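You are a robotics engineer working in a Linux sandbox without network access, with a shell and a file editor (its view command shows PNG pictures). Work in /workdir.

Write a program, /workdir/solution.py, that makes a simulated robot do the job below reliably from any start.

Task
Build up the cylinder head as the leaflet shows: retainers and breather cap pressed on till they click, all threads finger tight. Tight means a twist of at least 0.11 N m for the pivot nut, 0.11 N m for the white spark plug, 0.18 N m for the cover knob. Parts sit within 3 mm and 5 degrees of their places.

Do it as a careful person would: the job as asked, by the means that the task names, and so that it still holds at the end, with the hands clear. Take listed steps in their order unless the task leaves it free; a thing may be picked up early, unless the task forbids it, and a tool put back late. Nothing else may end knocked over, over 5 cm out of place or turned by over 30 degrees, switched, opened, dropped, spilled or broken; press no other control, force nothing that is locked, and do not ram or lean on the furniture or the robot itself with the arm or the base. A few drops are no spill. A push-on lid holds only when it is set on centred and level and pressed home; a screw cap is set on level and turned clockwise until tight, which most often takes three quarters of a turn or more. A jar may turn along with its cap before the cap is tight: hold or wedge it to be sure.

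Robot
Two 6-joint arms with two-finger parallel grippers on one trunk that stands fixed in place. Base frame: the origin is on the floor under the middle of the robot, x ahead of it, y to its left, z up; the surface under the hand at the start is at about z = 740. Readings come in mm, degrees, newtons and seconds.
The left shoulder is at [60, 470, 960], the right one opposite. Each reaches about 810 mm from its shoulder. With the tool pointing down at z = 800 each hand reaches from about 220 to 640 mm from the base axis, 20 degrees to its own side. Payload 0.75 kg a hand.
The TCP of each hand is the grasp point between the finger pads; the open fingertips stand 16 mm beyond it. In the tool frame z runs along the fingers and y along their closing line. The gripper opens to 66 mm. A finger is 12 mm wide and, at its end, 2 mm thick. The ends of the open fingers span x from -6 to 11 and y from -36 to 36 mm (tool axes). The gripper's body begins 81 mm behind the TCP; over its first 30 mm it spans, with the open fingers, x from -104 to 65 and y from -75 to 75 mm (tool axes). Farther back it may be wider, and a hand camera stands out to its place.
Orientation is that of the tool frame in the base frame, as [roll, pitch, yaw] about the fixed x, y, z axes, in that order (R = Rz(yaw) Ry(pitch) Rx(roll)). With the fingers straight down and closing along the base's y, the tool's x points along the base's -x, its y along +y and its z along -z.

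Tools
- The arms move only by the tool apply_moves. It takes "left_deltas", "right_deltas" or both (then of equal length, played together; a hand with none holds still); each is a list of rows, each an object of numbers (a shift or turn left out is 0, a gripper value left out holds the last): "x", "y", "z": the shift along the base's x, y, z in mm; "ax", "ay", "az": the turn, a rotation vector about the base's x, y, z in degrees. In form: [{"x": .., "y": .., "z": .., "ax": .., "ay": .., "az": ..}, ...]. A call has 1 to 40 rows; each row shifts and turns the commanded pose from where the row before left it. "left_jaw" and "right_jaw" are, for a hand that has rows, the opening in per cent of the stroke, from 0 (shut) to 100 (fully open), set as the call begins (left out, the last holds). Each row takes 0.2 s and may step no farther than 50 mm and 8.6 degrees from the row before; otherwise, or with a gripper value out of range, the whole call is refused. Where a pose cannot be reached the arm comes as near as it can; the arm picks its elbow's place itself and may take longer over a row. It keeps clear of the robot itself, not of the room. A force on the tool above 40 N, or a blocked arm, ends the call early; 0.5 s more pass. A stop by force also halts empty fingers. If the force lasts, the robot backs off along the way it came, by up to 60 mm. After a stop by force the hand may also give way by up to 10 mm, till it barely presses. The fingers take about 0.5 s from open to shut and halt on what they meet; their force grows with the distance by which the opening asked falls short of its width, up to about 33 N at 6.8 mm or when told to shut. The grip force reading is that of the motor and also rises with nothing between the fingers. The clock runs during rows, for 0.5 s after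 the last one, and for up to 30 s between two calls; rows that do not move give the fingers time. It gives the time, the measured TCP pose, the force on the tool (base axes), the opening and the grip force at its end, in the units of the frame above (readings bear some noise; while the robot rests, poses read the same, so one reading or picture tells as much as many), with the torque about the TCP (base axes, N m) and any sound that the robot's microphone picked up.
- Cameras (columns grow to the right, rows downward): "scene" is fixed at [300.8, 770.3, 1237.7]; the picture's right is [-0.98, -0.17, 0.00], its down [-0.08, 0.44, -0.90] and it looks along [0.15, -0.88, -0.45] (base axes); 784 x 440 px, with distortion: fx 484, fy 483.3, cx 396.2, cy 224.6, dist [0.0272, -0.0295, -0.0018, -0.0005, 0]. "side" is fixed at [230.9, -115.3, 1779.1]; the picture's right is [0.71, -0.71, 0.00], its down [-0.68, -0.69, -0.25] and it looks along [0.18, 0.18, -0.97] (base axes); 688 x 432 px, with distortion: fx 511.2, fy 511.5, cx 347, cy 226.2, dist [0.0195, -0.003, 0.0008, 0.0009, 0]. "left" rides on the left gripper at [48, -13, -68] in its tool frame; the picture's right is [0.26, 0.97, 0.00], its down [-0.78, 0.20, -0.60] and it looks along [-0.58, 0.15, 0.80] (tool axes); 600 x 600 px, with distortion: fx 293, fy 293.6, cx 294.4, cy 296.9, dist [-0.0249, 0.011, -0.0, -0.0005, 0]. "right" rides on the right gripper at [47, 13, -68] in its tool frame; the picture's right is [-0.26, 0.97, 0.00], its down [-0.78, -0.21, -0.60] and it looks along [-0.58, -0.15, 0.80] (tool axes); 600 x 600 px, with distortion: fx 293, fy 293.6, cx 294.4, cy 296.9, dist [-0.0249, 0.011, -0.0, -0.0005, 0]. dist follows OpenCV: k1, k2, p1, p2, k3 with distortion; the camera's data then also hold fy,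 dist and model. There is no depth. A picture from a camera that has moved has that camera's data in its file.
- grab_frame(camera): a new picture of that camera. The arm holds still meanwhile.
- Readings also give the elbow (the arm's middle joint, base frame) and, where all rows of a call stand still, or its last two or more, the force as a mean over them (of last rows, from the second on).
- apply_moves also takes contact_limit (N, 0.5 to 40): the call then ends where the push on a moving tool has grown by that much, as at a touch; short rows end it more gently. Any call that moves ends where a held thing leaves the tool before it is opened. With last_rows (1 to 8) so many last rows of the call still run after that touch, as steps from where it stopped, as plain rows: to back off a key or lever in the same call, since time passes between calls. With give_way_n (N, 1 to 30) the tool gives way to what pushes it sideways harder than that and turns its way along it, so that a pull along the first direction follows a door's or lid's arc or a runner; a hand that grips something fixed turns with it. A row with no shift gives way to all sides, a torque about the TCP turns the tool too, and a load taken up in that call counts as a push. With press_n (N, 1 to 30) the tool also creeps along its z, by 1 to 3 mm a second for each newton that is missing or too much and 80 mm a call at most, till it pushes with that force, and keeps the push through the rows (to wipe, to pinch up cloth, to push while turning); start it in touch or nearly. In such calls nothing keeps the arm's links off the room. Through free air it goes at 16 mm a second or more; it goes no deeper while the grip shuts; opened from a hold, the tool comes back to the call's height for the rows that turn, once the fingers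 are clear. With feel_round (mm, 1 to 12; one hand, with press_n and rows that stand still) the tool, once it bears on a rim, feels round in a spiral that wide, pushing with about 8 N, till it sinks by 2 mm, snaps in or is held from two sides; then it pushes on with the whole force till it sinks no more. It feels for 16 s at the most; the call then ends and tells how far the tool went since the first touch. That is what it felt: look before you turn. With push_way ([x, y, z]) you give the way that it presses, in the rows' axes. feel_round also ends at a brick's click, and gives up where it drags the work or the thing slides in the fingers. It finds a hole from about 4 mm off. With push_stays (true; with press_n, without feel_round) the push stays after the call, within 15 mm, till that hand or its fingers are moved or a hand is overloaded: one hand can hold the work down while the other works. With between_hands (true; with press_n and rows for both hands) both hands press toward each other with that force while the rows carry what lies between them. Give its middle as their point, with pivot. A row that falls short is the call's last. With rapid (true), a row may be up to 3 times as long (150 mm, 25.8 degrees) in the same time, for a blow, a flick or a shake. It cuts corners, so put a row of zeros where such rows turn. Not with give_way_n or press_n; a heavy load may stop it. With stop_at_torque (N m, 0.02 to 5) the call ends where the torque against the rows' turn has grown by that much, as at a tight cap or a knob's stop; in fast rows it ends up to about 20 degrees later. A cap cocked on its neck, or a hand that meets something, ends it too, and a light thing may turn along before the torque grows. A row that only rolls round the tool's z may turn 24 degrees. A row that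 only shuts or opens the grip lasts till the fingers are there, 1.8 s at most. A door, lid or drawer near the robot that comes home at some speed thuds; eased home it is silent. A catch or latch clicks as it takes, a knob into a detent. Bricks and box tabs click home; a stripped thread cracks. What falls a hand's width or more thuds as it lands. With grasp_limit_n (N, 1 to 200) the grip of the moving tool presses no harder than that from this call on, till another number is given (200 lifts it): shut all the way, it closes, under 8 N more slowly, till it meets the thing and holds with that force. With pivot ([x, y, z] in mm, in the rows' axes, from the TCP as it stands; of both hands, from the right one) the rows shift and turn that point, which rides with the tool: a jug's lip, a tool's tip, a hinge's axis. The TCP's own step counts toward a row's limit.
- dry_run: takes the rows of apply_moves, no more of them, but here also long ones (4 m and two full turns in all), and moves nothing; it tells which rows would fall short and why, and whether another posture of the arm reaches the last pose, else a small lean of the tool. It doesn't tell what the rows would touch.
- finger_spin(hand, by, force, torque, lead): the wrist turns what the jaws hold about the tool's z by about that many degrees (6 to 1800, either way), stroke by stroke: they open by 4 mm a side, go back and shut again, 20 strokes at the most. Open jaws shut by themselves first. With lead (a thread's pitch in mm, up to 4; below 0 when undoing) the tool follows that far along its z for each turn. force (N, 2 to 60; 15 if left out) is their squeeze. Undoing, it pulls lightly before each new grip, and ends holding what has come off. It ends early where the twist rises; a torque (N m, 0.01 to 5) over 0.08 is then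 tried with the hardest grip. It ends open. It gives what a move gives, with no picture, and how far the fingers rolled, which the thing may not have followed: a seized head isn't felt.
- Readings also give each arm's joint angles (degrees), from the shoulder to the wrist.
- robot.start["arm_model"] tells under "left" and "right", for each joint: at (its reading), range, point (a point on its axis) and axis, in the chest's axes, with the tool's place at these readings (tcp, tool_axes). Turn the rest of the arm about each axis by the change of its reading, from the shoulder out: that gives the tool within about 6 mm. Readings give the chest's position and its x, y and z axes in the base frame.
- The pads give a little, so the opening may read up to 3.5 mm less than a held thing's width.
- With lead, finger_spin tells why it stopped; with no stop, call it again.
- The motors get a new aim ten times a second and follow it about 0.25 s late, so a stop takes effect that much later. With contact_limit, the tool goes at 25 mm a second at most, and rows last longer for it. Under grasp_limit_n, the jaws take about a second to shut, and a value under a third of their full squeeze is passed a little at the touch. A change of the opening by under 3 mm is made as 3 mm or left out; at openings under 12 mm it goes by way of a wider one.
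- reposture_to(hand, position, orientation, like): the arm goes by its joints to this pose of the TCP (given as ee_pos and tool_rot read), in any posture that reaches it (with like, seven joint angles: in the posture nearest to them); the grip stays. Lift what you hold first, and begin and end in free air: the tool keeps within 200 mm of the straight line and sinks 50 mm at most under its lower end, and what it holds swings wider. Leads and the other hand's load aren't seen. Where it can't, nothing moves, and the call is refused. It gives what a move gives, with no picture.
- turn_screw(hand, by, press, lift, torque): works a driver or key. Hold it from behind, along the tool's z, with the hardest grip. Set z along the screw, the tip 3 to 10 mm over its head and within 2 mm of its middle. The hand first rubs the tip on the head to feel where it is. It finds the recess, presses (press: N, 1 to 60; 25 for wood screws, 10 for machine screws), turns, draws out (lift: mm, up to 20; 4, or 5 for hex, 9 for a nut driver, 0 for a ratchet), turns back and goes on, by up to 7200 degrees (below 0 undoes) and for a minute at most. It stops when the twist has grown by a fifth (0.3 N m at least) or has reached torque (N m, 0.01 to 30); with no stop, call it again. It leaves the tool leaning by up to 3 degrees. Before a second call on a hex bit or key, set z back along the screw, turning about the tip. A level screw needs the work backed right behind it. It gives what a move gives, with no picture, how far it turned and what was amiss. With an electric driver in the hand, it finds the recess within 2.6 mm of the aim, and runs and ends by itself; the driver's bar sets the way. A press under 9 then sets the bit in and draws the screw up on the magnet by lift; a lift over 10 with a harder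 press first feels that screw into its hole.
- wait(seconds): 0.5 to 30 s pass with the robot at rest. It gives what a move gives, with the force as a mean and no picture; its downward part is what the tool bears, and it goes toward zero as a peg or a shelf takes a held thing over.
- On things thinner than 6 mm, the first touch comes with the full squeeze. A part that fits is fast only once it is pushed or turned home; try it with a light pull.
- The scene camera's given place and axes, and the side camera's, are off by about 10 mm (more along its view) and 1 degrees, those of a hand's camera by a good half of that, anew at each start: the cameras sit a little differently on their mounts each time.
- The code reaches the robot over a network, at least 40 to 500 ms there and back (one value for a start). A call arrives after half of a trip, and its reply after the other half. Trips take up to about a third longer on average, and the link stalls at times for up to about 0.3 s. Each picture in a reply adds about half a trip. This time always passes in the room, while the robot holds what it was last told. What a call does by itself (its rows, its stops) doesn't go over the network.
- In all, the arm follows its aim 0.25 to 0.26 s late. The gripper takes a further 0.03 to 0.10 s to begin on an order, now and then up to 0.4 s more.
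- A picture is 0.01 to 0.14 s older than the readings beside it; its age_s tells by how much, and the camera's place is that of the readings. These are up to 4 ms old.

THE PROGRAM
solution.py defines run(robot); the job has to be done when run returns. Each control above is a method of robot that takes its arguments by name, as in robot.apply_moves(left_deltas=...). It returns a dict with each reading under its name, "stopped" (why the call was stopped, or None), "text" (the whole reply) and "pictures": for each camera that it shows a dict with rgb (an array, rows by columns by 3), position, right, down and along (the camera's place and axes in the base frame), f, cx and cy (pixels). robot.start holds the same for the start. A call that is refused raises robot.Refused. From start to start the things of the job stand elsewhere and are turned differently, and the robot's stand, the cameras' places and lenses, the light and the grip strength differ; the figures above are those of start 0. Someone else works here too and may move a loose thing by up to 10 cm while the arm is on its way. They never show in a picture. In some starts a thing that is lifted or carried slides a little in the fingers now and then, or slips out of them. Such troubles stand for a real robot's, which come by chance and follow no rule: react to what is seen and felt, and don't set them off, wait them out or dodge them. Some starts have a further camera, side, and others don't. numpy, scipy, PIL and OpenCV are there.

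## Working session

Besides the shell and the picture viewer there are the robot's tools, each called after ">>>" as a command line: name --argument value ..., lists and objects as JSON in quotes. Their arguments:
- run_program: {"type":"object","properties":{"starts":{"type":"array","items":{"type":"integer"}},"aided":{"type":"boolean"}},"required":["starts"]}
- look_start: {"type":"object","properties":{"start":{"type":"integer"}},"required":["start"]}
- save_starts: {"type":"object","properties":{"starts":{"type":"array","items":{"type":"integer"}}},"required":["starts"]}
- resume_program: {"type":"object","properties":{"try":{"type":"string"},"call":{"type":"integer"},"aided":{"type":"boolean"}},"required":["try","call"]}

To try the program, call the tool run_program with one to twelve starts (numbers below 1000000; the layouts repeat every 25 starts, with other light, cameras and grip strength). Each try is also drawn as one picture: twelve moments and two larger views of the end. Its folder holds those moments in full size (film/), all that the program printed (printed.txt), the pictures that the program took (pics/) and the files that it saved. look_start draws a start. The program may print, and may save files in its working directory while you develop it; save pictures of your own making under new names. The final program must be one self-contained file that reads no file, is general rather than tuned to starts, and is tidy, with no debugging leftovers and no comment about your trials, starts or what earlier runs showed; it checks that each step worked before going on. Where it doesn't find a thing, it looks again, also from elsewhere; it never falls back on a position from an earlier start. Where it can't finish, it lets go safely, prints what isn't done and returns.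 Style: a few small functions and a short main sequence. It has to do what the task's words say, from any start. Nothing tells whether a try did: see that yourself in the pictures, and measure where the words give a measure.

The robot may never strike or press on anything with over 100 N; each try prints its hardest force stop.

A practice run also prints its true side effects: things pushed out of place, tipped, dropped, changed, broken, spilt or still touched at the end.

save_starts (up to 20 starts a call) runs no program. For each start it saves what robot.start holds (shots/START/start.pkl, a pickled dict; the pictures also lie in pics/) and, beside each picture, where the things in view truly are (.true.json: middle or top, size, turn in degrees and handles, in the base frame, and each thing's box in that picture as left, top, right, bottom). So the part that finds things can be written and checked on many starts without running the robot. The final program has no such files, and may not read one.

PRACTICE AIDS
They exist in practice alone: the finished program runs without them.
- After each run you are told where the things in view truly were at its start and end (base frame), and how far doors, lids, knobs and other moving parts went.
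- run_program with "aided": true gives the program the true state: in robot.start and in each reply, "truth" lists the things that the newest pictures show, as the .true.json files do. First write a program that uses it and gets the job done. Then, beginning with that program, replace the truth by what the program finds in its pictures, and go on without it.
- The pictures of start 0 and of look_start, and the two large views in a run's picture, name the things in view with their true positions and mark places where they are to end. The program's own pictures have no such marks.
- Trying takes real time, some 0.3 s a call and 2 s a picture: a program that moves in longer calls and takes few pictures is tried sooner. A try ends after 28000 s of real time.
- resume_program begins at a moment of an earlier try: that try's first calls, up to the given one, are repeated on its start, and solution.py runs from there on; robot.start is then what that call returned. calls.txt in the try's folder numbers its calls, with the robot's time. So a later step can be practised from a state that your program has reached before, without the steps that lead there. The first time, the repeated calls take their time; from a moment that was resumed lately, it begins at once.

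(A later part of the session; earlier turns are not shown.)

View /workdir/start0/pics/000_side.png

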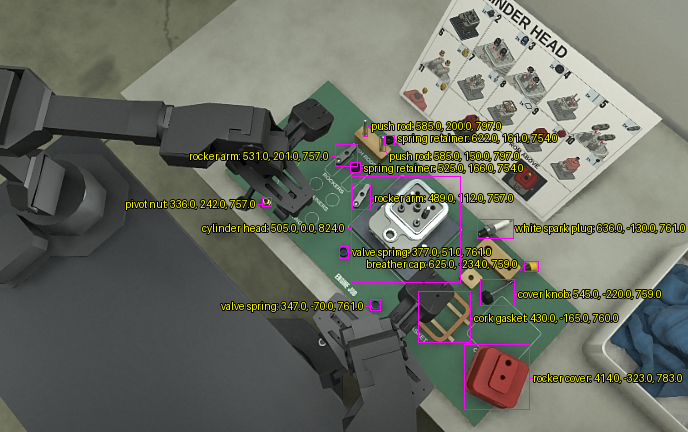

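```bash
cd /workdir; cat dev/rec.py tools/over.py tools/p2.py tools/p3.py tools/pall.sh; ls runs; sed -n 1,140p runs/022_start26/log.txt | cut -c1-210
```

```text
import pickle,time
class Rec:
    """Wraps the robot and logs every call."""
    def __init__(s,robot): s._r=robot;s.start=robot.start;s.Refused=robot.Refused;s.log=[];s.truth=robot.start.get('truth')
    def __getattr__(s,name):
        f=getattr(s._r,name)
        def call(**k):
            t=time.time();r=f(**k)
            s.log.append(dict(name=name,args=k,real=time.time()-t,reply={a:b for a,b in r.items() if a!='pictures'}));return r
        return call
    def note(s,**k): s.log.append(dict(name='note',**k))
    def save(s): pickle.dump(s.log,open('log.pkl','wb'))
"""over.py run crop scale cols calls...: pictures with the model drawn (crop round the pads; suffix n = no overlay) -> v/a.png"""
import sys; sys.path[:0]=['/workdir/tools','/workdir/dev']
from replay import load,glob,json,pickle
from harness import *
FIX=fixtures()
def draw(p,shape,frame,im,sc,col=(0,0,255)):
    _,uv,_,_=p.outline(shape,frame)
    for u,v in uv: cv2.circle(im,(int((u+.5)*sc),int((v+.5)*sc)),0,col,-1)
def entries(run):
    run=run if '/' in run else '/workdir/runs/'+run
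    L=pickle.load(open(f'{run}/log.pkl','rb'));fs=[f for f in sorted(glob.glob(run+'/pics/*.png'),key=lambda f:int(f.split('/')[-1].split('_')[0])) if '/000_' not in f]
    first=L[0].get('first',0) if L[0]['name']=='note' else 0
    out={};n=first;k=0;G=sum(e['name']=='grab_frame' for e in L);fs=fs[len(fs)-G:]
    for e in L:
        if e['name']!='note': n+=1
        if e['name']=='grab_frame': cur=out[n]=dict(f=fs[k],truth=e['reply'].get('truth'));k+=1
        elif e['name']=='note' and e.get('call') in out: out[e['call']].update(e)
    return out
def picture(e):
    p=load(e['f']);p.pose=e['pose'];hand=[faces(f) for f in fingers(e['gap'],2.2,.5)];p.blind=moved(hand,inv(e['seat']));p.fingers=moved(hand,e['tool']);return p
if __name__=='__main__':
    run,crop,sc,cols=sys.argv[1:5];crop,sc,cols=int(crop),float(sc),int(cols);EE={};ims=[]
    for a in sys.argv[5:]:
        if ':' in a: run,a=a.split(':')
        E=EE[run]=EE.get(run) or entries(run);e=E[int(a.rstrip('n'))];p=picture(e)
        im=cv2.resize((255*(p.rgb[:,:,::-1]/255.)**.65).astype(np.uint8),None,fx=sc,fy=sc,interpolation=cv2.INTER_CUBIC)
        if a[-1]!='n':
            draw(p,FIX,inv(e['pose']),im,sc,(0,255,0))
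            for name,f in e['parts']: draw(p,KINDS[name].shape,inv(e['pose'])@f,im,sc,(255,255,0))
            if e['held']: draw(p,KINDS[e['held']].shape,inv(e['seat'])@e['hold'],im,sc)
        c=p.pixels(apply(inv(e['seat']),(apply(e['hold'],KINDS[e['held']].middle)+PAD)/2 if e['held'] else PAD+20*Z));u,v=np.clip(c-crop/2,0,600-crop)
        im=im[int(v*sc):int(v*sc)+int(crop*sc),int(u*sc):int(u*sc)+int(crop*sc)][::-1,::-1].copy();cv2.putText(im,a,(4,14),0,.5,(0,255,255));ims.append(im)
    ims+=[ims[0]*0]*(-len(ims)%cols);cv2.imwrite('/workdir/v/a.png',np.vstack([np.hstack(ims[k:k+cols]) for k in range(0,len(ims),cols)]))
import sys; sys.path[:0]=['/workdir/tools']
from p1 import *
for a in sys.argv[1:]:
    L,n=map(int,a.split(':'));arms,S,H=team_for(L)
    for p in S.parts[:n]: p.pose=p.goal
    part=S.parts[n];k=part.kind;print('==',a,k.name,part.middle(),part.pose[:3,2],part.pose[:3,0],'spots',[tuple(s.round()) for s in free_spots(arms,S,part)].__repr__().replace('np.float64',''))
    for what,P,lift,lean in(('take',k.alike(part.pose),HOVER,STEEPEST),('give',goal_ends(part).poses,goal_ends(part).lift,k.lean)):
      for arm in arms:
        rows={}
        for g in grasps(k):
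            T=P@g.tool;c=strain(arm,T,g.gap,lift,lean)
            if c.min()<np.inf:
                b,j=cheapest(arm,T,g.gap if what=='take' else round(g.width)+5,S.obstacles(part),lift=lift,lean=lean)
                rows[lean_of(g)]=min(rows.get(lean_of(g),(np.inf,np.inf)),(round(b+g.fee,0),round(c.min(),0)))
        print(' ',what,arm.side,' '.join(f'{l}:{b:.0f}({c:.0f})' for l,(b,c) in sorted(rows.items())))
"""top views of cases L:n"""
import sys; sys.path[:0]=['/workdir/tools']
from p1 import *
def top(L,n,size=300,R=130):
    arms,S,H=team_for(L)
    for p in S.parts[:n]: p.pose=p.goal
    part=S.parts[n];c=part.middle();g=np.linspace(R,-R,size);P=np.dstack([*np.meshgrid(c[0]+g,c[1]+g,indexing='ij'),np.full((size,size),400.)]).reshape(-1,3)
    def height(solids):
        h=np.full(len(P),-50.)
        for s in solids:
            nz=s[:,2];d=P@s[:,:3].T+s[:,3];t=d/np.where(np.abs(nz)<1e-6,-1e-9,nz)
            enter=np.where(nz>1e-6,t,0).max(1);leave=np.where(nz<=1e-6,t,1e9).min(1);h=np.where(enter<leave,np.maximum(h,400-enter),h)
        return h.reshape(size,size)
    h=height([s for s in S.obstacles(part) if depth_outside([s],c[None])[0]<200]);im=cv2.applyColorMap(np.uint8(np.clip(np.sqrt(np.maximum(h+10,0))*20,0,255)),cv2.COLORMAP_VIRIDIS);im[height(part.solids())>-40]=(0,0,255)
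    t=''
    for a in arms:
        v=a.cal.base()[:3,3]-c;u=unit(v[:2]);t+=f' {a.side[0]}{norm(v[:2]):.0f}'
        if norm(v[:2])<780: cv2.line(im,(int(size/2-u[1]*size*.3),int(size/2-u[0]*size*.3)),(int(size/2-u[1]*size*.48),int(size/2-u[0]*size*.48)),(255,255,255),1)
    cv2.putText(im,f'{L}:{n} {part.kind.name.split()[-1]}{t} t{angle(part.pose[:3,2],Z):.0f}',(3,14),0,.45,(255,255,255));return cv2.copyMakeBorder(im,1,1,1,1,0)
ims=[top(*map(int,a.split(':')),size=230) for a in sys.argv[1:]];ims+=[ims[0]*0]*(-len(ims)%7)
cv2.imwrite('/workdir/v/b.png',np.vstack([np.hstack(ims[k:k+7]) for k in range(0,len(ims),7)]))
export OMP_NUM_THREADS=1 OPENBLAS_NUM_THREADS=1; cd /workdir; (python3 tools/p1.py 0 1 2 3 4 5 6 7 8 9 10 11 > v/pa.txt 2>&1 &  python3 tools/p1.py 13 15 16 17 18 19 20 21 22 23 24 > v/pb.txt 2>&1; wait); cat v/pa.txt v/pb.txt | sed 's/no hand can take the //g'
003_start0
004_start11
005_start1
005_start13
005_start21
005_start3
005_start30
005_start7
006_start11
007_start11
008_start11
008_start3
008_start30
009_start3
010_start3
011_start11
011_start3
012_start3
013_start3
014_start3
015_start11
015_start3
015_start30
016_start11
016_start3
016_start30
016_start7
017_start3
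018_start3
019_start3
020_start25
020_start26
020_start27
020_start28
020_start29
020_start30
020_start31
020_start32
020_start33
020_start34
020_start35
020_start36
021_start38
021_start40
021_start41
021_start42
021_start43
021_start44
021_start45
021_start46
021_start47
021_start48
021_start49
022_start26
022_start34
022_start36
022_start46
24 survey
24     spring [-113.7   71.1    0.2] tilt 0.0 yaw 29 0.51
24     spring [-72.4 158.2  -0.2] tilt 0.0 yaw 32 0.46
24     retainer [-107.1  -27.6   -0.3] tilt 0.0 yaw 99 0.47
24     retainer [ 17.  112.1  -0.3] tilt 0.0 yaw 57 0.44
24     arm [ 24.  181.6  -0.2] tilt 0.0 yaw 71 0.54
24     arm [119.8 124.3  -1.2] tilt 4.3 yaw -67 0.38
24     nut [-39.3 326.4  -0.2] tilt 0.0 yaw -133 0.37
24     nut [-97.2 368.8   4.8] tilt 153.2 yaw 121 0.28
24     plug [ 90.5 -90.4   9.3] tilt 88.2 yaw -52 0.47
24     gasket [ -75.5 -165.6    9.2] tilt 0.0 yaw 180 0.41
24     cover [  48.2 -314.2   -1.1] tilt 0.1 yaw -108 0.48
24     knob [132.6 -42.2  -9.3] tilt 70.5 yaw 77 0.21
24     cap [ -12.6 -110.     9.8] tilt 91.0 yaw -12 0.42
24 == plug#10 placed=False t=41 real=125 cpu=46
24  plan plug right cost 26 lean -72 w 11.5 gap 18 final True tilt 16
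26  confirm [ 89.6 -90.6  10.2] tilt 87.1 yaw -51 0.38 |true [  59. -114.   11.] err [-0.3 -0.3  1.1] yaw 38 tilt 90
26  plan plug right cost 23 lean -72 w 11.5 gap 24 final True tilt 15
28   near 0.84 miss [-1.4  2.9 -0.9] |true [  59. -114.   11.] err [-0.4 -0.2  0.8] yaw 38 tilt 90
30   near 0.80 miss [1.6 1.4 1.1] |true [  59. -114.   11.] err [-0.1 -0.1  0.6] yaw 38 tilt 90
32   near 0.82 miss [-0.5 -1.2 -3.1] |true [  59. -114.   11.] err [ 0.4  0.  -0.1] yaw 38 tilt 90
34   near 0.82 miss [ 0.2 -1.3 -1.4] |true [  59. -114.   11.] err [ 0.5  0.1 -0.3] yaw 38 tilt 90
36   near 0.78 miss [ 0.2 -1.6 -0.8] |true [  59. -114.   11.] err [ 0.4  0.1 -0.3] yaw 38 tilt 90
39   gauge 0.74  [ 88.5 -91.   46. ] tilt 88.3 yaw 62 dhold [ 1.3 -1.1 -0.5] [-1.2 -1.8  0.3] gap 11.0 |true [  57. -114.   47.] err [ 0.1 -0.1  0.2] yaw 37 tilt 90
41   gauge 0.76  [-52.  -1. 112.] tilt 1.4 yaw -60 dhold [ 1.7 -0.7 -0.9] [-0.6 -2.3  0.1] gap 11.0 |true [-53.   0. 152.] err [ 0.1 -0.6 -1. ] yaw -61 tilt 3
43   gauge 0.71  [-54.5  -1.4  97.6] tilt 1.2 yaw -59 dhold [ 1.8 -0.9 -1.1] [-0.9 -2.7  0.3] gap 11.0 |true [-54.   0. 138.] err [-0.2 -0.7 -1.4] yaw -60 tilt 2
45   gauge 0.69  [-54.3  -0.4  99.6] tilt 0.2 yaw -59 dhold [ 1.7 -0.7 -0.7] [-0.8 -2.2  0.2] gap 11.0 |true [-54.   0. 139.] err [-0.3 -0.5 -0.4] yaw -60 tilt 1
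47   gauge 0.69  [-54.3  -0.2 100.6] tilt 0.2 yaw -59 dhold [ 1.7 -0.7 -0.8] [-0.7 -2.4  0.1] gap 11.0 |true [-54.   0. 140.] err [-0.1 -0.2 -0.4] yaw -60 tilt 1
49   gauge 0.72  [-53.6  -1.5  86.6] tilt 0.8 yaw -60 dhold [ 0.8 -0.9  1.1] [-1.3 -0.3 -1.1] gap 11.0 |true [-54.   0. 124.] err [ 0.9 -1.7  1.6] yaw -63 tilt 0
53  inspect 0.81 False [-54.8   0.3  80. ] tilt 1.8 yaw -63 |true [-54.   0. 124.] err [-1.5  1.3 -5. ] yaw -63 tilt 0
53 !! SETBACK plug the spark plug does not sit right F [6.2, 3.0, -4.6] T [-0.06, -0.22, -0.08] gap 16.8  
55 == plug#10 placed=False t=114 real=251 cpu=62
55  plan plug right cost 3 lean 0 w 11.5 gap 24 final True tilt 2
57  confirm [-51.    1.   82.1] tilt 4.1 yaw -57 0.38 |true [-54.   0. 124.] err [ 0.3  0.4 -3. ] yaw -63 tilt 0
57  plan plug right cost 1 lean 0 w 11.5 gap 24 final True tilt 4
59   near 0.74 miss [-0.3 -0.5  1.3] |true [-54.   0. 124.] err [ 0.2 -0.1 -2.8] yaw -63 tilt 0
61   near 0.53 miss [ 0.6  0.4 -2.2] |true [-54.   0. 124.] err [ 0.6 -0.3 -3.3] yaw -63 tilt 0
63   near 0.62 miss [-0.1 -1.1 -2. ] |true [-54.   0. 124.] err [ 0.6 -0.8 -3.3] yaw -63 tilt 0
65   near 0.60 miss [-2.3  2.  -1.7] |true [-54.   0. 124.] err [ 0.8 -0.6 -3.3] yaw -63 tilt 0
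67   near 0.65 miss [ 0.8 -0.4  1.1] |true [-54.   0. 124.] err [ 0.5 -0.5 -2.7] yaw -63 tilt 0
70   gauge 0.73  [-55.7  -3.2 117.6] tilt 1.5 yaw -2 dhold [-0.2  0.  -0.7] [0.2 1.5 2.1] gap 11.3 |true [-56.  -3. 157.] err [-0.5  0.3 -0.4] yaw -62 tilt 1
72   gauge 0.74  [-56.4  -2.7 114.6] tilt 0.1 yaw 0 dhold [-0.2  0.3 -0.8] [0.5 1.5 2. ] gap 11.3 |true [-56.  -3. 154.] err [-0.3  0.3 -0.4] yaw -59 tilt 1
74   gauge 0.73  [-55.1  -0.4 103. ] tilt 0.6 yaw 0 dhold [-0.3  0.2 -1. ] [0.5 1.7 2.2] gap 11.3 |true [-55.  -1. 143.] err [ 0.3  0.6 -1. ] yaw -60 tilt 1
76   gauge 0.73  [-54.1  -0.8 102. ] tilt 0.2 yaw 0 dhold [-0.3  0.2 -0.9] [0.5 1.7 2.7] gap 11.3 |true [-54.  -1. 142.] err [ 0.1  0.1 -1. ] yaw -60 tilt 1
78   gauge 0.77  [-56.3  -0.6 100.6] tilt 0.4 yaw -0 dhold [-0.2  0.2 -0.7] [0.4 1.4 2.4] gap 11.3 |true [-56.  -1. 140.] err [-0.1  0.3 -0.4] yaw -60 tilt 1
80   gauge 0.70  [-54.2  -0.1 100.4] tilt 0.4 yaw 0 dhold [-0.2  0.2 -1.1] [0.5 1.7 2.3] gap 11.3 |true [-54.  -1. 141.] err [-0.1  0.7 -1.6] yaw -59 tilt 1
82   gauge 0.70  [-53.6  -0.7  91.8] tilt 1.8 yaw -0 dhold [0.7 0.  0.6] [-0.1 -0.6  2. ] gap 11.3 |true [-54.  -1. 130.] err [-0.7  0.7  0.8] yaw -59 tilt 1
86  inspect 0.81 False [-54.7  -0.5  83.1] tilt 1.2 yaw -3 |true [-54.   0. 124.] err [ 0.2 -0.4 -1.9] yaw -60 tilt 0
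86 !! SETBACK plug the spark plug does not sit right F [-0.1, -0.4, -4.2] T [0.11, -0.05, -0.07] gap 17.4  
87 == plug#10 placed=False t=151 real=328 cpu=72
87  plan plug right cost 1 lean 0 w 11.5 gap 24 final True tilt 1
89  confirm [-55.2  -0.5  83. ] tilt 1.4 yaw -4 0.38 |true [-54.   0. 124.] err [-0.3 -0.4 -2. ] yaw -60 tilt 0
89  plan plug right cost 1 lean 0 w 11.5 gap 24 final True tilt 1
91   near 0.78 miss [0.5 0.5 0.6] |true [-54.   0. 124.] err [-0.3  0.1 -1.1] yaw -60 tilt 0
93   near 0.69 miss [-0.2 -0.7  0.2] |true [-54.   0. 124.] err [-0.3 -0.1 -0.7] yaw -60 tilt 0
96   gauge 0.74 SLID [-53.8  -1.1 117.4] tilt 1.2 yaw -0 dhold [0. 0. 0.] [0. 0. 0.] gap 11.0 |true [-55.  -1. 158.] err [ 0.5 -0.  -1.6] yaw -60 tilt 1
98   gauge 0.72  [-53.9  -3.3 117.6] tilt 0.1 yaw 0 dhold [-0.1  0.   0.4] [-0.  -0.2  0.3] gap 11.0 |true [-54.  -4. 158.] err [ 0.   0.8 -1.4] yaw -59 tilt 1
100   gauge 0.63  [-52.6   0.9 103.1] tilt 0.6 yaw 1 dhold [-0.1  0.1  0.3] [ 0.1 -0.   0.9] gap 11.0 |true [-52.   0. 143.] err [-0.3  0.7 -0.9] yaw -60 tilt 1
102   gauge 0.70  [-56.6  -1.5 102.6] tilt 1.6 yaw 0 dhold [-0.1  0.3  0.1] [0.1 0.2 1.3] gap 11.0 |true [-56.  -2. 143.] err [ 0.5  0.7 -1.4] yaw -60 tilt 2
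104   gauge 0.65  [-53.8  -0.1 102.7] tilt 1.0 yaw -1 dhold [-0.1  0.3  0.2] [0.1 0.1 0.6] gap 11.0 |true [-53.   0. 143.] err [-0.1 -0.1 -1.3] yaw -61 tilt 2
106   gauge 0.71  [-53.3  -0.8  88. ] tilt 0.6 yaw -0 dhold [0.6 0.3 0.9] [ 0.4 -1.2  0.5] gap 11.0 |true [-53.  -1. 128.] err [-0.   0.5 -1. ] yaw -60 tilt 2
109  inspect 0.79 True [-54.8   0.5  90.3] tilt 1.2 yaw 2 |true [-54.   0. 124.] err [-1.6  0.6  5.3] yaw -60 tilt 0
109 == plug#10 placed=True t=174 real=383 cpu=81
109  stroke right 240 lean 0 [  43.    26.6   86.3    1.5   66.6 -111.1] [ 42.3  26.4  86.7   1.5  66.4 128.2]
120   twist [-54.4  -1.9 121.6] roll 128.2 F [5.6, 2.6, 0.1] T [0.17, 0.09, 0.11] gap 19.7  
124   twist [-54.5   1.  120.9] roll 127.6 F [7.3, 6.2, 0.1] T [-0.01, -0.14, 0.11] gap 19.7  
138   twist [-54.7  -1.1 119.9] roll 127.5 F [5.7, 4.3, -0.8] T [-0.11, 0.08, 0.21] gap 19.7  
142   twist [-54.8  -0.5 120.2] roll 127.7 F [0.2, -0.6, 0.8] T [0.07, -0.09, 0.15] gap 19.7  
146   stop [-53.7  -0.8 120.3] roll 13.4 F [0.9, 1.3, 1.6] T [0.01, 0.19, 0.16] gap 20.0 stopped in row 29 (right hand): the torque grew by the amount asked; the commanded pose is now the measured one  stopped 
148  tight [-54.2   0.   87.8] tilt 0.0 yaw 0 |true [-54.   1. 120.] err [-0.2 -1.   6.8] yaw 61 tilt 0
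148 == gasket#11 placed=False t=320 real=667 cpu=86
148  plan gasket right cost 4 lean 0 w 9 gap 21 final True tilt 0
150  confirm [ -75.1 -166.     9.1] tilt 0.0 yaw 180 0.40 |true [ -75. -166.   10.] err [-0.1 -0.   1.1] yaw 0 tilt 0
150  plan gasket right cost 4 lean 0 w 9 gap 21 final True tilt 0
152  confirm [ -75.8 -166.     9.1] tilt 0.0 yaw -180 0.39 |true [ -75. -166.   10.] err [-0.8 -0.   1.1] yaw 0 tilt 0
152  plan gasket right cost 3 lean 0 w 9 gap 21 final True tilt 0
154   near 0.78 miss [ 0.1 -1.8 -7.9] |true [ -75. -166.   10.] err [-0.7 -0.1  0.8] yaw 0 tilt 0
156   near 0.70 miss [-2.5 -1.  -7.1] |true [ -75. -166.   10.] err [-0.2 -0.2  0.3] yaw 0 tilt 0
158   near 0.73 miss [-2.8 -1.1 -3.9] |true [ -75. -166.   10.] err [-0.  -0.1  0.2] yaw 0 tilt 0
160   near 0.68 miss [-2.2 -0.9 -3.5] |true [ -75. -166.   10.] err [-0.2 -0.1  0.1] yaw 0 tilt 0
162   near 0.68 miss [-2.  -0.8 -3.3] |true [ -75. -166.   10.] err [-0.2 -0.1  0.1] yaw 0 tilt 0
165 !! SETBACK gasket stopped in row 3 (right hand): the held thing left the tool; the commanded pose is now the measured one F [-2.8, -0.4, -0.8] T [0.03, -0.07, 0.01] gap 0.0 stopped in row 3 (right hand): th
167 == gasket#11 placed=False t=352 real=717 cpu=98
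173 search
173     gasket [ -78.  -161.6    9. ] tilt 0.0 yaw -178 0.47
173 == gasket#11 placed=False t=360 real=734 cpu=104
173  plan gasket right cost 4 lean 0 w 9 gap 21 final True tilt 0
175  confirm [ -77.5 -161.6    8.6] tilt 0.0 yaw -178 0.40 |true [ -77. -162.   10.] err [-0.5  0.4  0.6] yaw 2 tilt 0
175  plan gasket right cost 3 lean 0 w 9 gap 21 final True tilt 0
177   near 0.76 miss [ 1.8 -0.4  3.3] |true [ -77. -162.   10.] err [-0.2  0.  -0.6] yaw 2 tilt 0
179   near 0.67 miss [2.9 0.1 0.5] |true [ -77. -162.   10.] err [-0.  -0.  -1.2] yaw 2 tilt 0
181   near 0.68 miss [-0.2 -0.9  0.3] |true [ -77. -162.   10.] err [ 0.3 -0.1 -1.4] yaw 2 tilt 0
184   gauge 0.80  [ -74.2 -160.7   46.1] tilt 1.0 yaw -179 dhold [-2.3 -0.2 -1.5] [-0.3  1.  -0.8] gap 7.8 |true [ -76. -161.   51.] err [ 1.8  0.3 -2.9] yaw 1 tilt 0
186   gauge 0.72  [ 13.1  -3.6 175.3] tilt 0.4 yaw -180 dhold [-0.8 -0.6 -0.1] [-0.6  1.  -1. ] gap 7.8 |true [ 13.  -4. 178.] err [ 0.1  0.4 -0.7] yaw 0 tilt 1
188   gauge 0.70  [ 17.6  -1.3 157.9] tilt 2.8 yaw -180 dhold [-1.5 -0.3 -1.3] [ 0.3  3.4 -0.8] gap 7.8 |true [ 17.  -1. 162.] err [ 0.5 -0.3 -2.1] yaw 0 tilt 1
190   gauge 0.72  [ 16.3  -1.7 154.8] tilt 1.4 yaw -180 dhold [-1.1 -0.3 -1.2] [-0.7  2.4 -0.6] gap 7.8 |true [ 16.  -2. 159.] err [ 0.3  0.3 -2.2] yaw -1 tilt 4
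192   gauge 0.77  [ 20.7  -2.9 156.6] tilt 4.8 yaw 179 dhold [-1.4 -0.6  1.6] [-0.5 -2.1 -1. ] gap 7.8 |true [ 20.  -3. 158.] err [0.9 0.1 0.6] yaw -2 tilt 3
194   gauge 0.75  [ 18.7  -0.9 151.6] tilt 1.2 yaw 180 dhold [-0.9 -0.6  0.9] [-0.4 -0.5 -1.3] gap 7.8 |true [ 19.  -1. 154.] err [-0.3  0.1 -0.4] yaw 0 tilt 2
196   gauge 0.69  [ 18.9  -0.3 151.6] tilt 4.7 yaw -180 dhold [-1.3 -0.3 -1.4] [-0.2  3.  -0.9] gap 7.8 |true [ 18.   0. 156.] err [ 0.8 -0.2 -2.4] yaw -1 tilt 2
198   gauge 0.74 SLID [ 18.7  -0.3 163.5] tilt 6.8 yaw 179 dhold [-0.  0.  0.] [0. 0. 0.] gap 7.8 |true [ 18.  -1. 163.] err [0.9 0.7 2.5] yaw -1 tilt 3
200   gauge 0.90 SLID [ 17.1  -2.4 106.1] tilt 1.2 yaw 179 dhold [ 0. -0.  0.] [0. 0. 0.] gap 7.8 |true [ 19.  -2. 114.] err [-1.9 -0.4 -5.9] yaw 0 tilt 4
202   gauge 0.80 SLID [ 20.    1.5 121.1] tilt 3.6 yaw -180 dhold [ 0. -0.  0.] [0. 0. 0.] gap 7.8 |true [ 20.   0. 123.] err [-0.1  1.5  0.1] yaw 0 tilt 5
204   gauge 0.80  [ 17.3   1.2 117.2] tilt 0.4 yaw 180 dhold [0.1 0.1 0. ] [-0.1 -0.  -0.1] gap 7.8 |true [ 17.   0. 119.] err [0.3 1.2 0.2] yaw 0 tilt 1
206   gauge 0.69  [ 18.4  -0.2 116.3] tilt 1.6 yaw -180 dhold [ 0.1  0.4 -0.7] [-0.7  1.   0.3] gap 7.8 |true [ 18.  -1. 119.] err [ 0.4  0.8 -0.7] yaw 0 tilt 2
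208   gauge 0.70  [ 17.6  -0.6 117. ] tilt 1.1 yaw 180 dhold [ 0.2  0.3 -0.7] [-0.7  0.9  0.2] gap 7.8 |true [ 18.  -1. 119.] err [-0.5  0.4  0. ] yaw -1 tilt 1
210   gauge 0.78  [ 17.7   1.2 119.2] tilt 0.8 yaw 180 dhold [-0.1 -0.2  0.5] [ 0.1 -0.9 -0.2] gap 7.8 |true [ 17.   0. 120.] err [0.7 1.2 1.2] yaw 0 tilt 1
212   gauge 0.90  [ 17.4   0.4 106.9] tilt 0.5 yaw 180 dhold [0.  0.1 0. ] [-0.2 -0.1 -0.1] gap 7.8 |true [ 17.   0. 109.] err [ 0.4  0.4 -0.1] yaw 0 tilt 2
216  inspect 0.81 True [18.5 -0.2 99.3] tilt 0.6 yaw 179 |true [ 18.   0. 100.] err [ 0.6 -0.2  1.3] yaw 0 tilt 0
216 == gasket#11 placed=True t=417 real=868 cpu=123
216 == cover#12 placed=False t=417 real=868 cpu=123
216  plan cover right cost 3 lean 0 w 35 gap 47 final True tilt 0
218  confirm [  47.8 -314.2   -0.1] tilt 0.6 yaw -108 0.39 |true [  48. -314.   33.] err [ 0.1 -0.  -0.6] yaw -108 tilt 0
218  plan cover right cost 3 lean 0 w 35 gap 47 final True tilt 1
220   near 0.88 miss [ 0.4 -1.  -0.2] |true [  48. -314.   33.] err [ 0.7 -0.3 -0.9] yaw -108 tilt 0
222   near 0.83 miss [-1.8 -0.3 -1.9] |true [  48. -314.   33.] err [ 0.6 -0.3 -1. ] yaw -108 tilt 0
224   near 0.83 miss [-0.9 -0.1 -0.4] |true [  48. -314.   33.] err [ 0.4 -0.2 -0.9] yaw -108 tilt 0
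227   gauge 0.85  [  44.7 -314.5   32.1] tilt 1.6 yaw -108 dhold [ 0.2  0.5 -0. ] [0.3 0.5 0.2] gap 35.4 |true [  45. -314.   65.] err [ 0.6 -0.6 -0.4] yaw -108 tilt 1
229   gauge 0.86 SLID [ 14.6  -1.4 160.3] tilt 1.8 yaw -1 dhold [-0. -0.  0.] [0. 0. 0.] gap 35.4 |true [ 16.  -2. 193.] err [-0.6  1.3 -0.2] yaw 0 tilt 2
231   gauge 0.86  [ 16.   -1.6 152.3] tilt 2.3 yaw 0 dhold [-0. -0. -0.] [0. 0. 0.] gap 35.4 |true [ 18.  -2. 185.] err [-1.   1.3 -0.2] yaw 0 tilt 2
233   gauge 0.86  [ 16.8  -0.8 151.1] tilt 1.7 yaw -0 dhold [ 0.   0.  -0.1] [ 0.1 -0.   0. ] gap 35.4 |true [ 18.  -1. 184.] err [-0.5  0.9 -0.5] yaw 0 tilt 2
235   gauge 0.87  [ 17.2  -0.2 152.8] tilt 1.2 yaw -0 dhold [ 0.  0. -0.] [ 0.  -0.   0.1] gap 35.4 |true [ 18.  -1. 185.] err [-0.3  1.3  0.3] yaw 0 tilt 1
237   gauge 0.87  [ 17.9  -0.2 155.7] tilt 0.9 yaw 0 dhold [-0.1 -0.  -0. ] [-0.   0.1  0. ] gap 35.4 |true [ 19.  -1. 188.] err [-0.8  1.2  0.2] yaw 0 tilt 1
239   gauge 0.88  [ 17.2  -0.2 107.9] tilt 0.6 yaw 0 dhold [ 0.   0.  -0.1] [ 0. -0.  0.] gap 35.4 |true [ 18.  -1. 141.] err [-0.6  1.  -0.6] yaw 0 tilt 1
241   gauge 0.86  [ 18.    0.5 106.4] tilt 0.5 yaw -0 dhold [-0.3 -0.  -0. ] [0.  0.3 0.1] gap 35.4 |true [ 19.   0. 139.] err [-0.8  0.6 -0.1] yaw 0 tilt 0
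243   gauge 0.88  [ 17.5  -0.1 108.4] tilt 0.2 yaw 0 dhold [-0.   0.1 -0. ] [0.1 0.  0. ] gap 35.4 |true [ 18.  -1. 141.] err [-0.5  1.  -0.1] yaw 0 tilt 0
245   gauge 0.87  [ 17.7  -0.1 102.5] tilt 0.1 yaw 0 dhold [ 0.4  0.5 -0. ] [ 0.5 -0.4 -0.1] gap 35.4 |true [ 18.  -1. 135.] err [-0.3  0.9 -0. ] yaw 0 tilt 0
249  inspect 0.90 True [ 17.5  -0.4 102.2] tilt 0.5 yaw 0 |true [ 18.  -1. 135.] err [-0.6  0.9 -0.3] yaw 0 tilt 0
249 == cover#12 placed=True t=464 real=993 cpu=140
249 == knob#13 placed=False t=464 real=993 cpu=140
249  plan knob right cost 11 lean 27 w 26 gap 38 final True tilt 45
251  confirm [136.5 -43.1 -10. ] tilt 69.9 yaw 74 0.35 |true [126. -78.   5.] err [ 0.9  0.5 -2. ] yaw 86 tilt 71
251  plan knob right cost 10 lean 27 w 26 gap 38 final True tilt 44
253   near 0.84 miss [-1.   1.1 -6. ] |true [126. -78.   5.] err [ 0.8  0.7 -2.1] yaw 86 tilt 71
255   near 0.81 miss [-0.4 -0.5 -3.2] |true [126. -78.   5.] err [ 1.   0.8 -1.9] yaw 86 tilt 71
257   near 0.82 miss [-0.9 -0.3 -2. ] |true [126. -78.   5.] err [ 1.   0.8 -1.7] yaw 86 tilt 71
259   near 0.82 miss [-0.6  0.2  0.2] |true [126. -78.   5.] err [ 1.1  0.8 -1.4] yaw 86 tilt 71
262   gauge 0.82  [135.2 -42.9  27.8] tilt 70.0 yaw -143 dhold [ 0.3 -1.1 -0.2] [-1.  -0.1  0.6] gap 25.8 |true [125. -78.  42.] err [ 1.2  0.6 -1.2] yaw 86 tilt 71
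264   gauge 0.75  [ 10.9  -3.4 183.6] tilt 2.2 yaw -15 dhold [-0.7 -2.1 -0.2] [-1.6  1.1  1.2] gap 25.8 |true [ 13.  -3. 221.] err [-0.6 -0.   0.6] yaw -149 tilt 2
266   gauge 0.72  [ 14.3  -1.7 168.5] tilt 1.1 yaw -15 dhold [-1.3 -1.9  0. ] [-1.5  1.3  1. ] gap 25.8 |true [ 15.  -2. 206.] err [-0.1 -0.   0.5] yaw -149 tilt 2
268   gauge 0.74  [ 14.6   0.6 169.2] tilt 2.0 yaw -16 dhold [-2.9 -1.8  0.3] [-1.3  2.3  0.8] gap 25.8 |true [ 17.  -1. 206.] err [-1.5  0.6  1.2] yaw -149 tilt 2
```

```bash
cd /workdir; sed -n 141,220p runs/022_start26/log.txt | cut -c1-230; grep -h -E "twist|stop|tight|stroke" runs/022_start{36,46}/log.txt | cut -c1-170
```

```text
270   gauge 0.75  [ 19.1   0.7 169.8] tilt 1.0 yaw -15 dhold [-1.4 -1.9  0. ] [-1.4  1.4  0.8] gap 25.8 |true [ 20.   0. 207.] err [-0.9 -0.   0.8] yaw -148 tilt 1
272   gauge 0.75  [ 17.6   0.6 169.4] tilt 1.0 yaw -15 dhold [-1.5 -1.9  0. ] [-1.3  1.5  0.8] gap 25.8 |true [ 18.  -1. 207.] err [-0.2  1.   0.4] yaw -148 tilt 1
274   gauge 0.74  [ 15.6   1.9 169.3] tilt 2.3 yaw -15 dhold [-3.9 -1.5  0.6] [-1.1  2.9  0.7] gap 25.8 |true [ 19.   0. 206.] err [-2.4  0.8  1.3] yaw -148 tilt 2
276   gauge 0.75  [ 19.3   0.2 169.1] tilt 0.8 yaw -14 dhold [-1.5 -1.8  0. ] [-1.3  1.5  0.8] gap 25.8 |true [ 20.  -1. 206.] err [-0.7  0.6  1.1] yaw -148 tilt 1
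278   gauge 0.79  [ 12.2   2.2 162. ] tilt 4.7 yaw -15 dhold [-7.5 -0.9  1.3] [-0.7  5.4  0.6] gap 25.8 |true [ 18.  -1. 198.] err [-2.9  1.9  1.9] yaw -148 tilt 2
280   gauge 0.78  [ 13.2   3.8 116.8] tilt 3.6 yaw -15 dhold [-5.5  0.7  1.3] [ 0.5  3.  -0.4] gap 25.8 |true [ 18.   0. 154.] err [-3.1  2.1  0.7] yaw -149 tilt 0
284  inspect 0.85 True [ 18.6   0.  115.9] tilt 1.3 yaw -15 |true [ 18.  -1. 154.] err [-0.2  1.2 -0.2] yaw -149 tilt 0
284 == knob#13 placed=True t=516 real=1115 cpu=154
284  stroke right 240 lean 0 [  37.6   35.3   59.     1.4   85.5 -101.1] [ 37.   34.7  60.    1.4  85.1 138.3]
305   twist [ 17.8  -1.7 185.5] roll 137.5 F [11.3, 7.2, 1.8] T [-0.01, 0.2, 0.15] gap 25.5  
309   twist [ 17.2  -2.9 186. ] roll 137.3 F [9.5, 5.9, 2.5] T [0.09, 0.16, 0.16] gap 25.5  
314   twist [ 17.7  -1.2 185. ] roll 137.6 F [13.5, 7.8, 0.1] T [-0.01, 0.41, 0.11] gap 25.8  
318   twist [ 17.6  -0.7 184.3] roll 137.5 F [6.5, 3.3, 0.1] T [0.01, -0.05, 0.09] gap 25.5  
323   twist [ 17.6  -1.9 184.6] roll 137.7 F [5.3, 1.6, 0.6] T [-0.01, 0.2, 0.09] gap 25.5  
327   twist [ 17.7  -1.2 184.8] roll 137.5 F [13.3, 10.0, 1.4] T [-0.12, 0.33, 0.11] gap 25.8  
336   twist [ 17.8  -1.4 183. ] roll 137.8 F [11.0, 6.4, 3.7] T [-0.07, 0.44, 0.15] gap 25.5  
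340   twist [ 18.1  -0.5 181.4] roll 137.9 F [10.4, 6.7, -1.0] T [0.02, 0.31, 0.14] gap 25.8  
354   twist [ 17.9  -1.4 183.9] roll 137.8 F [5.7, 4.3, -0.1] T [0.08, -0.15, 0.11] gap 25.5  
357   stop [ 18.   -0.2 181.6] roll -52.8 F [1.9, 1.7, 0.9] T [0.0, -0.03, -0.27] gap 25.8 stopped in row 14 (right hand): the torque grew by the amount asked; the commanded pose is now the measured one  stopped in row 14 (right h
359  tight [ 18.    0.  110.3] tilt 0.0 yaw -15 |true [ 18.   0. 148.] err [0.  0.  0.3] yaw 96 tilt 0
359 == cap#14 placed=False t=796 real=1780 cpu=161
359  plan cap right cost 22 lean 54 w 17.5 gap 30 final True tilt 40
361 !! SETBACK cap the breather cap is not where it was F [-6.8, -1.9, 1.5] T [-0.04, 0.06, 0.08] gap 65.8  
363 == cap#14 placed=False t=810 real=1796 cpu=166
369 search
369     cap [  85.9 -115.4    7.4] tilt 87.0 yaw -172 0.46
369 == cap#14 placed=False t=818 real=1810 cpu=171
369  plan cap right cost 82 lean 81 w 17.5 gap 24 final True tilt 6
371  confirm [  85.2 -114.9    9.3] tilt 85.9 yaw -173 0.44 |true [  96. -114.   10.] err [1.1 0.5 0.1] yaw 7 tilt 90
371  plan cap right cost 34 lean -81 w 17.5 gap 24 final True tilt 16
373  confirm [  86.  -114.6    9.6] tilt 88.0 yaw -173 0.46 |true [  96. -114.   10.] err [1.9 0.9 0. ] yaw 7 tilt 90
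373  plan cap right cost 42 lean 81 w 17.5 gap 24 final True tilt 7
376  confirm [  85.2 -114.9    9.4] tilt 86.1 yaw -173 0.41 |true [  96. -114.   10.] err [1.1 0.6 0.2] yaw 7 tilt 90
376  plan cap right cost 39 lean 81 w 17.5 gap 24 final True tilt 5
378   near 0.85 miss [ 0.1 -1.4  1.5] |true [  96. -114.   10.] err [1.  0.7 0.3] yaw 7 tilt 90
380   near 0.88 miss [-1.6 -0.3 -2.4] |true [  96. -114.   10.] err [ 1.1  0.7 -0.4] yaw 7 tilt 90
382   near 0.90 miss [ 0.  -1.  -1.5] |true [  96. -114.   10.] err [ 1.1  0.7 -0.6] yaw 7 tilt 90
384   near 0.90 miss [ 0.2 -1.  -1. ] |true [  96. -114.   10.] err [ 1.2  0.6 -0.7] yaw 7 tilt 90
387   gauge 0.84  [  84.2 -115.5   44.8] tilt 88.6 yaw -15 dhold [-0.7 -0.1  0.5] [ 0.3  1.9 -0.2] gap 16.5 |true [  95. -115.   46.] err [ 1.1  1.  -0.9] yaw 7 tilt 90
389   weak look right None
389   gauge 0.92  [ 45.1   1.1 179.5] tilt 1.0 yaw 120 dhold [ 0.1  0.2 -0.8] [ 1.1  0.6 -0.1] gap 16.5 |true [ 44.   0. 193.] err [ 1.3  1.1 -1.5] yaw 154 tilt 3
391   gauge 0.90  [ 46.4  -1.2 166.5] tilt 1.6 yaw 120 dhold [-0.6  0.  -1.1] [ 0.5  0.7 -0.2] gap 16.5 |true [ 45.  -1. 180.] err [ 1.1  0.  -1.5] yaw 154 tilt 5
393   gauge 0.89  [ 46.1  -0.6 170.5] tilt 1.2 yaw 120 dhold [-0.1  0.1 -0.8] [ 0.7  1.  -0.1] gap 16.5 |true [ 45.  -1. 184.] err [ 1.1  0.7 -1.5] yaw 154 tilt 4
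395   gauge 1.00  [ 46.8   0.4 157.1] tilt 1.9 yaw 121 dhold [ 1.1 -0.1 -0.5] [-0.6 -3.   0.1] gap 16.5 |true [ 46.   0. 170.] err [ 0.9  0.  -0.9] yaw 154 tilt 1
399   weak look right None
399  inspect 0.98 False [ 48.   -1.9 156.6] tilt 0.2 yaw 121 |true [ 46.   0. 170.] err [ 2.  -1.9 -1.4] yaw 154 tilt 0
399 !! SETBACK cap the breather cap does not sit right F [-0.5, -0.4, -5.1] T [-0.09, -0.14, -0.07] gap 22.6  
401 == cap#14 placed=False t=902 real=1948 cpu=207
401  plan cap right cost 9 lean 9 w 17.5 gap 30 final True tilt 9
403  confirm [ 46.7   0.4 157.7] tilt 1.5 yaw 120 0.41 |true [ 46.   0. 170.] err [ 0.4  0.4 -0.3] yaw 154 tilt 0
403  plan cap right cost 4 lean 9 w 17.5 gap 30 final True tilt 11
405   near 0.85 miss [-0.9  2.3  4.9] |true [ 46.   0. 170.] err [0.2 1.2 0.9] yaw 154 tilt 0
407   near 0.88 miss [ 0.6 -0.   0.8] |true [ 46.   0. 170.] err [-0.   1.5  1.5] yaw 154 tilt 0
410   gauge 0.88  [ 45.5   2.3 196.7] tilt 2.8 yaw -15 dhold [0.9 0.1 0.1] [-0.3 -1.4  0.1] gap 16.5 |true [ 45.   1. 207.] err [-0.   1.   1.7] yaw 154 tilt 1
412   gauge 0.91  [ 44.4  -0.4 186.5] tilt 1.6 yaw -15 dhold [ 1.3 -0.   0.2] [-0.7 -2.8  0.2] gap 16.5 |true [ 44.  -1. 197.] err [0.1 0.7 1.5] yaw 155 tilt 2
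414   gauge 0.89  [ 46.4   1.1 170.2] tilt 0.6 yaw -15 dhold [ 1.3 -0.2 -0.1] [-0.8 -2.3  0.4] gap 16.5 |true [ 46.   0. 181.] err [0.4 1.  1.2] yaw 155 tilt 4
416   gauge 0.90  [ 45.2   0.  168.3] tilt 0.9 yaw -15 dhold [ 1.3 -0.1 -0.1] [-0.6 -2.3  0.3] gap 16.5 |true [ 45.  -1. 179.] err [0.4 0.9 1.3] yaw 154 tilt 4
418   gauge 0.85  [ 45.5   0.6 166. ] tilt 1.6 yaw -15 dhold [ 0.9 -0.1 -0. ] [-0.5 -1.4  0.2] gap 16.5 |true [ 45.   0. 177.] err [0.8 0.4 1. ] yaw 154 tilt 4
420   gauge 0.89  [ 46.2  -0.  169.1] tilt 0.5 yaw -15 dhold [ 1.3 -0.1 -0.1] [-0.7 -2.3  0.3] gap 16.5 |true [ 46.  -1. 180.] err [0.3 0.9 1.1] yaw 154 tilt 3
422   gauge 0.89  [ 44.2  -0.4 167.5] tilt 1.5 yaw -14 dhold [ 1.  -0.2  0. ] [-0.9 -1.8  0.4] gap 16.5 |true [ 44.  -1. 178.] err [0.5 0.6 1.5] yaw 155 tilt 4
422   caught [ 44.1  -0.3 182.9] roll 48.4 F [-6.7, -4.2, 6.4] T [-0.1, 0.04, -0.07] gap 16.5  
424   gauge 0.90  [ 42.5  -1.7 169.3] tilt 2.0 yaw -14 dhold [ 1.  -0.1  0.1] [-0.5 -1.8  0.3] gap 16.5 |true [ 43.  -3. 180.] err [-0.1  1.3  1.3] yaw 155 tilt 4
426   gauge 0.91  [ 45.2  -0.2 167.8] tilt 0.7 yaw -15 dhold [ 1.3 -0.1 -0. ] [-0.5 -2.3  0.2] gap 16.5 |true [ 45.  -1. 179.] err [0.4 0.7 0.8] yaw 154 tilt 4
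428   gauge 0.89  [ 45.6  -1.1 168.3] tilt 0.4 yaw -15 dhold [ 1.3 -0.1  0. ] [-0.5 -2.4  0.3] gap 16.5 |true [ 45.  -2. 179.] err [0.6 0.9 1.3] yaw 154 tilt 4
430   gauge 0.89  [ 45.5   0.3 168.3] tilt 0.7 yaw -15 dhold [ 1.3 -0.1 -0. ] [-0.6 -2.4  0.2] gap 16.5 |true [ 45.  -1. 179.] err [0.6 1.1 1.3] yaw 154 tilt 4
432   gauge 0.86  [ 45.6   1.2 164.6] tilt 2.2 yaw -15 dhold [ 0.6 -0.1  0.1] [-0.4 -1.   0.2] gap 16.5 |true [ 46.   0. 174.] err [0.1 1.  2.5] yaw 154 tilt 4
436  inspect 0.80 True [ 45.4   2.1 161.9] tilt 0.7 yaw -15 |true [ 46.   1. 171.] err [-0.7  1.1  2.9] yaw 154 tilt 0
436 == cap#14 placed=True t=941 real=2026 cpu=216
449   press [ 45.2  -3.4 187.8] roll 64.0 F [8.7, 5.6, 15.8] T [-0.13, 0.08, -0.02] gap 0.0   12
450   press [ 44.9  -3.5 187.6] roll 63.9 F [-4.3, -3.9, 13.9] T [0.03, -0.17, -0.1] gap 0.0   17
451   press [ 45.9  -3.2 187.3] roll 63.9 F [3.1, 1.0, 22.6] T [-0.14, 0.05, -0.06] gap 0.0  snap 22
454 END t=963 real=2059 not done: ['spring', 'spring', 'retainer', 'retainer', 'rod', 'rod', 'arm', 'arm', 'nut', 'nut']
123  stroke right 240 lean 0 [  42.8   15.1  105.1    0.6   60.  -122.1] [ 41.9  15.1 105.    0.6  60.  117. ]
132   twist [-54.1  -1.4 121.7] roll 116.5 F [7.6, 5.0, -0.4] T [-0.2, 0.19, 0.15] gap 22.4  
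136   twist [-54.4   0.4 122.1] roll 116.8 F [5.8, 4.9, -0.1] T [-0.1, 0.19, 0.11] gap 22.4  
143   twist [-53.9  -1.7 121.2] roll 116.5 F [4.7, 3.8, 0.8] T [-0.06, -0.03, 0.11] gap 22.4  
147   twist [-54.8   2.1 119.9] roll 116.6 F [4.0, 4.9, -0.9] T [0.04, 0.17, 0.09] gap 22.4  
153   stop [-50.5   0.1 119. ] roll 32.2 F [-1.1, 0.5, 0.2] T [0.07, -0.13, -0.02] gap 19.9 stopped in row 36 (right hand): the torque grew by the amount asked; the comma
155  tight [-54.2   0.   87.8] tilt 0.0 yaw 45 |true [-54.   0. 121.] err [-0.2  0.   5.8] yaw 172 tilt 0
99  stroke right 240 lean 0 [  51.    27.4   85.     2.1   68.4 -113.3] [ 50.3  27.3  85.2   2.1  68.3 126. ]
109   twist [-54.5  -1.2 122.2] roll 126.0 F [5.5, 4.9, -0.3] T [0.12, 0.02, 0.08] gap 22.6  
113   twist [-54.6  -0.2 120.4] roll 125.8 F [7.2, 9.0, -0.3] T [-0.18, 0.1, 0.15] gap 22.5  
118   twist [-54.3  -0.5 120.5] roll 125.9 F [2.8, 2.0, 0.1] T [0.06, -0.16, 0.12] gap 22.5  
122   twist [-54.4  -1.1 119.5] roll 125.9 F [6.1, 7.0, -0.3] T [-0.21, 0.07, 0.13] gap 22.5  
130   stop [-53.1  -0.8 119. ] roll 38.4 F [-1.3, -0.6, 0.7] T [0.04, -0.1, -0.08] gap 19.9 stopped in row 35 (right hand): the torque grew by the amount asked; the comma
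132  tight [-54.2   0.   87.8] tilt 0.0 yaw -15 |true [-54.  -1. 120.] err [-0.2  1.   6.8] yaw 109 tilt 0
```

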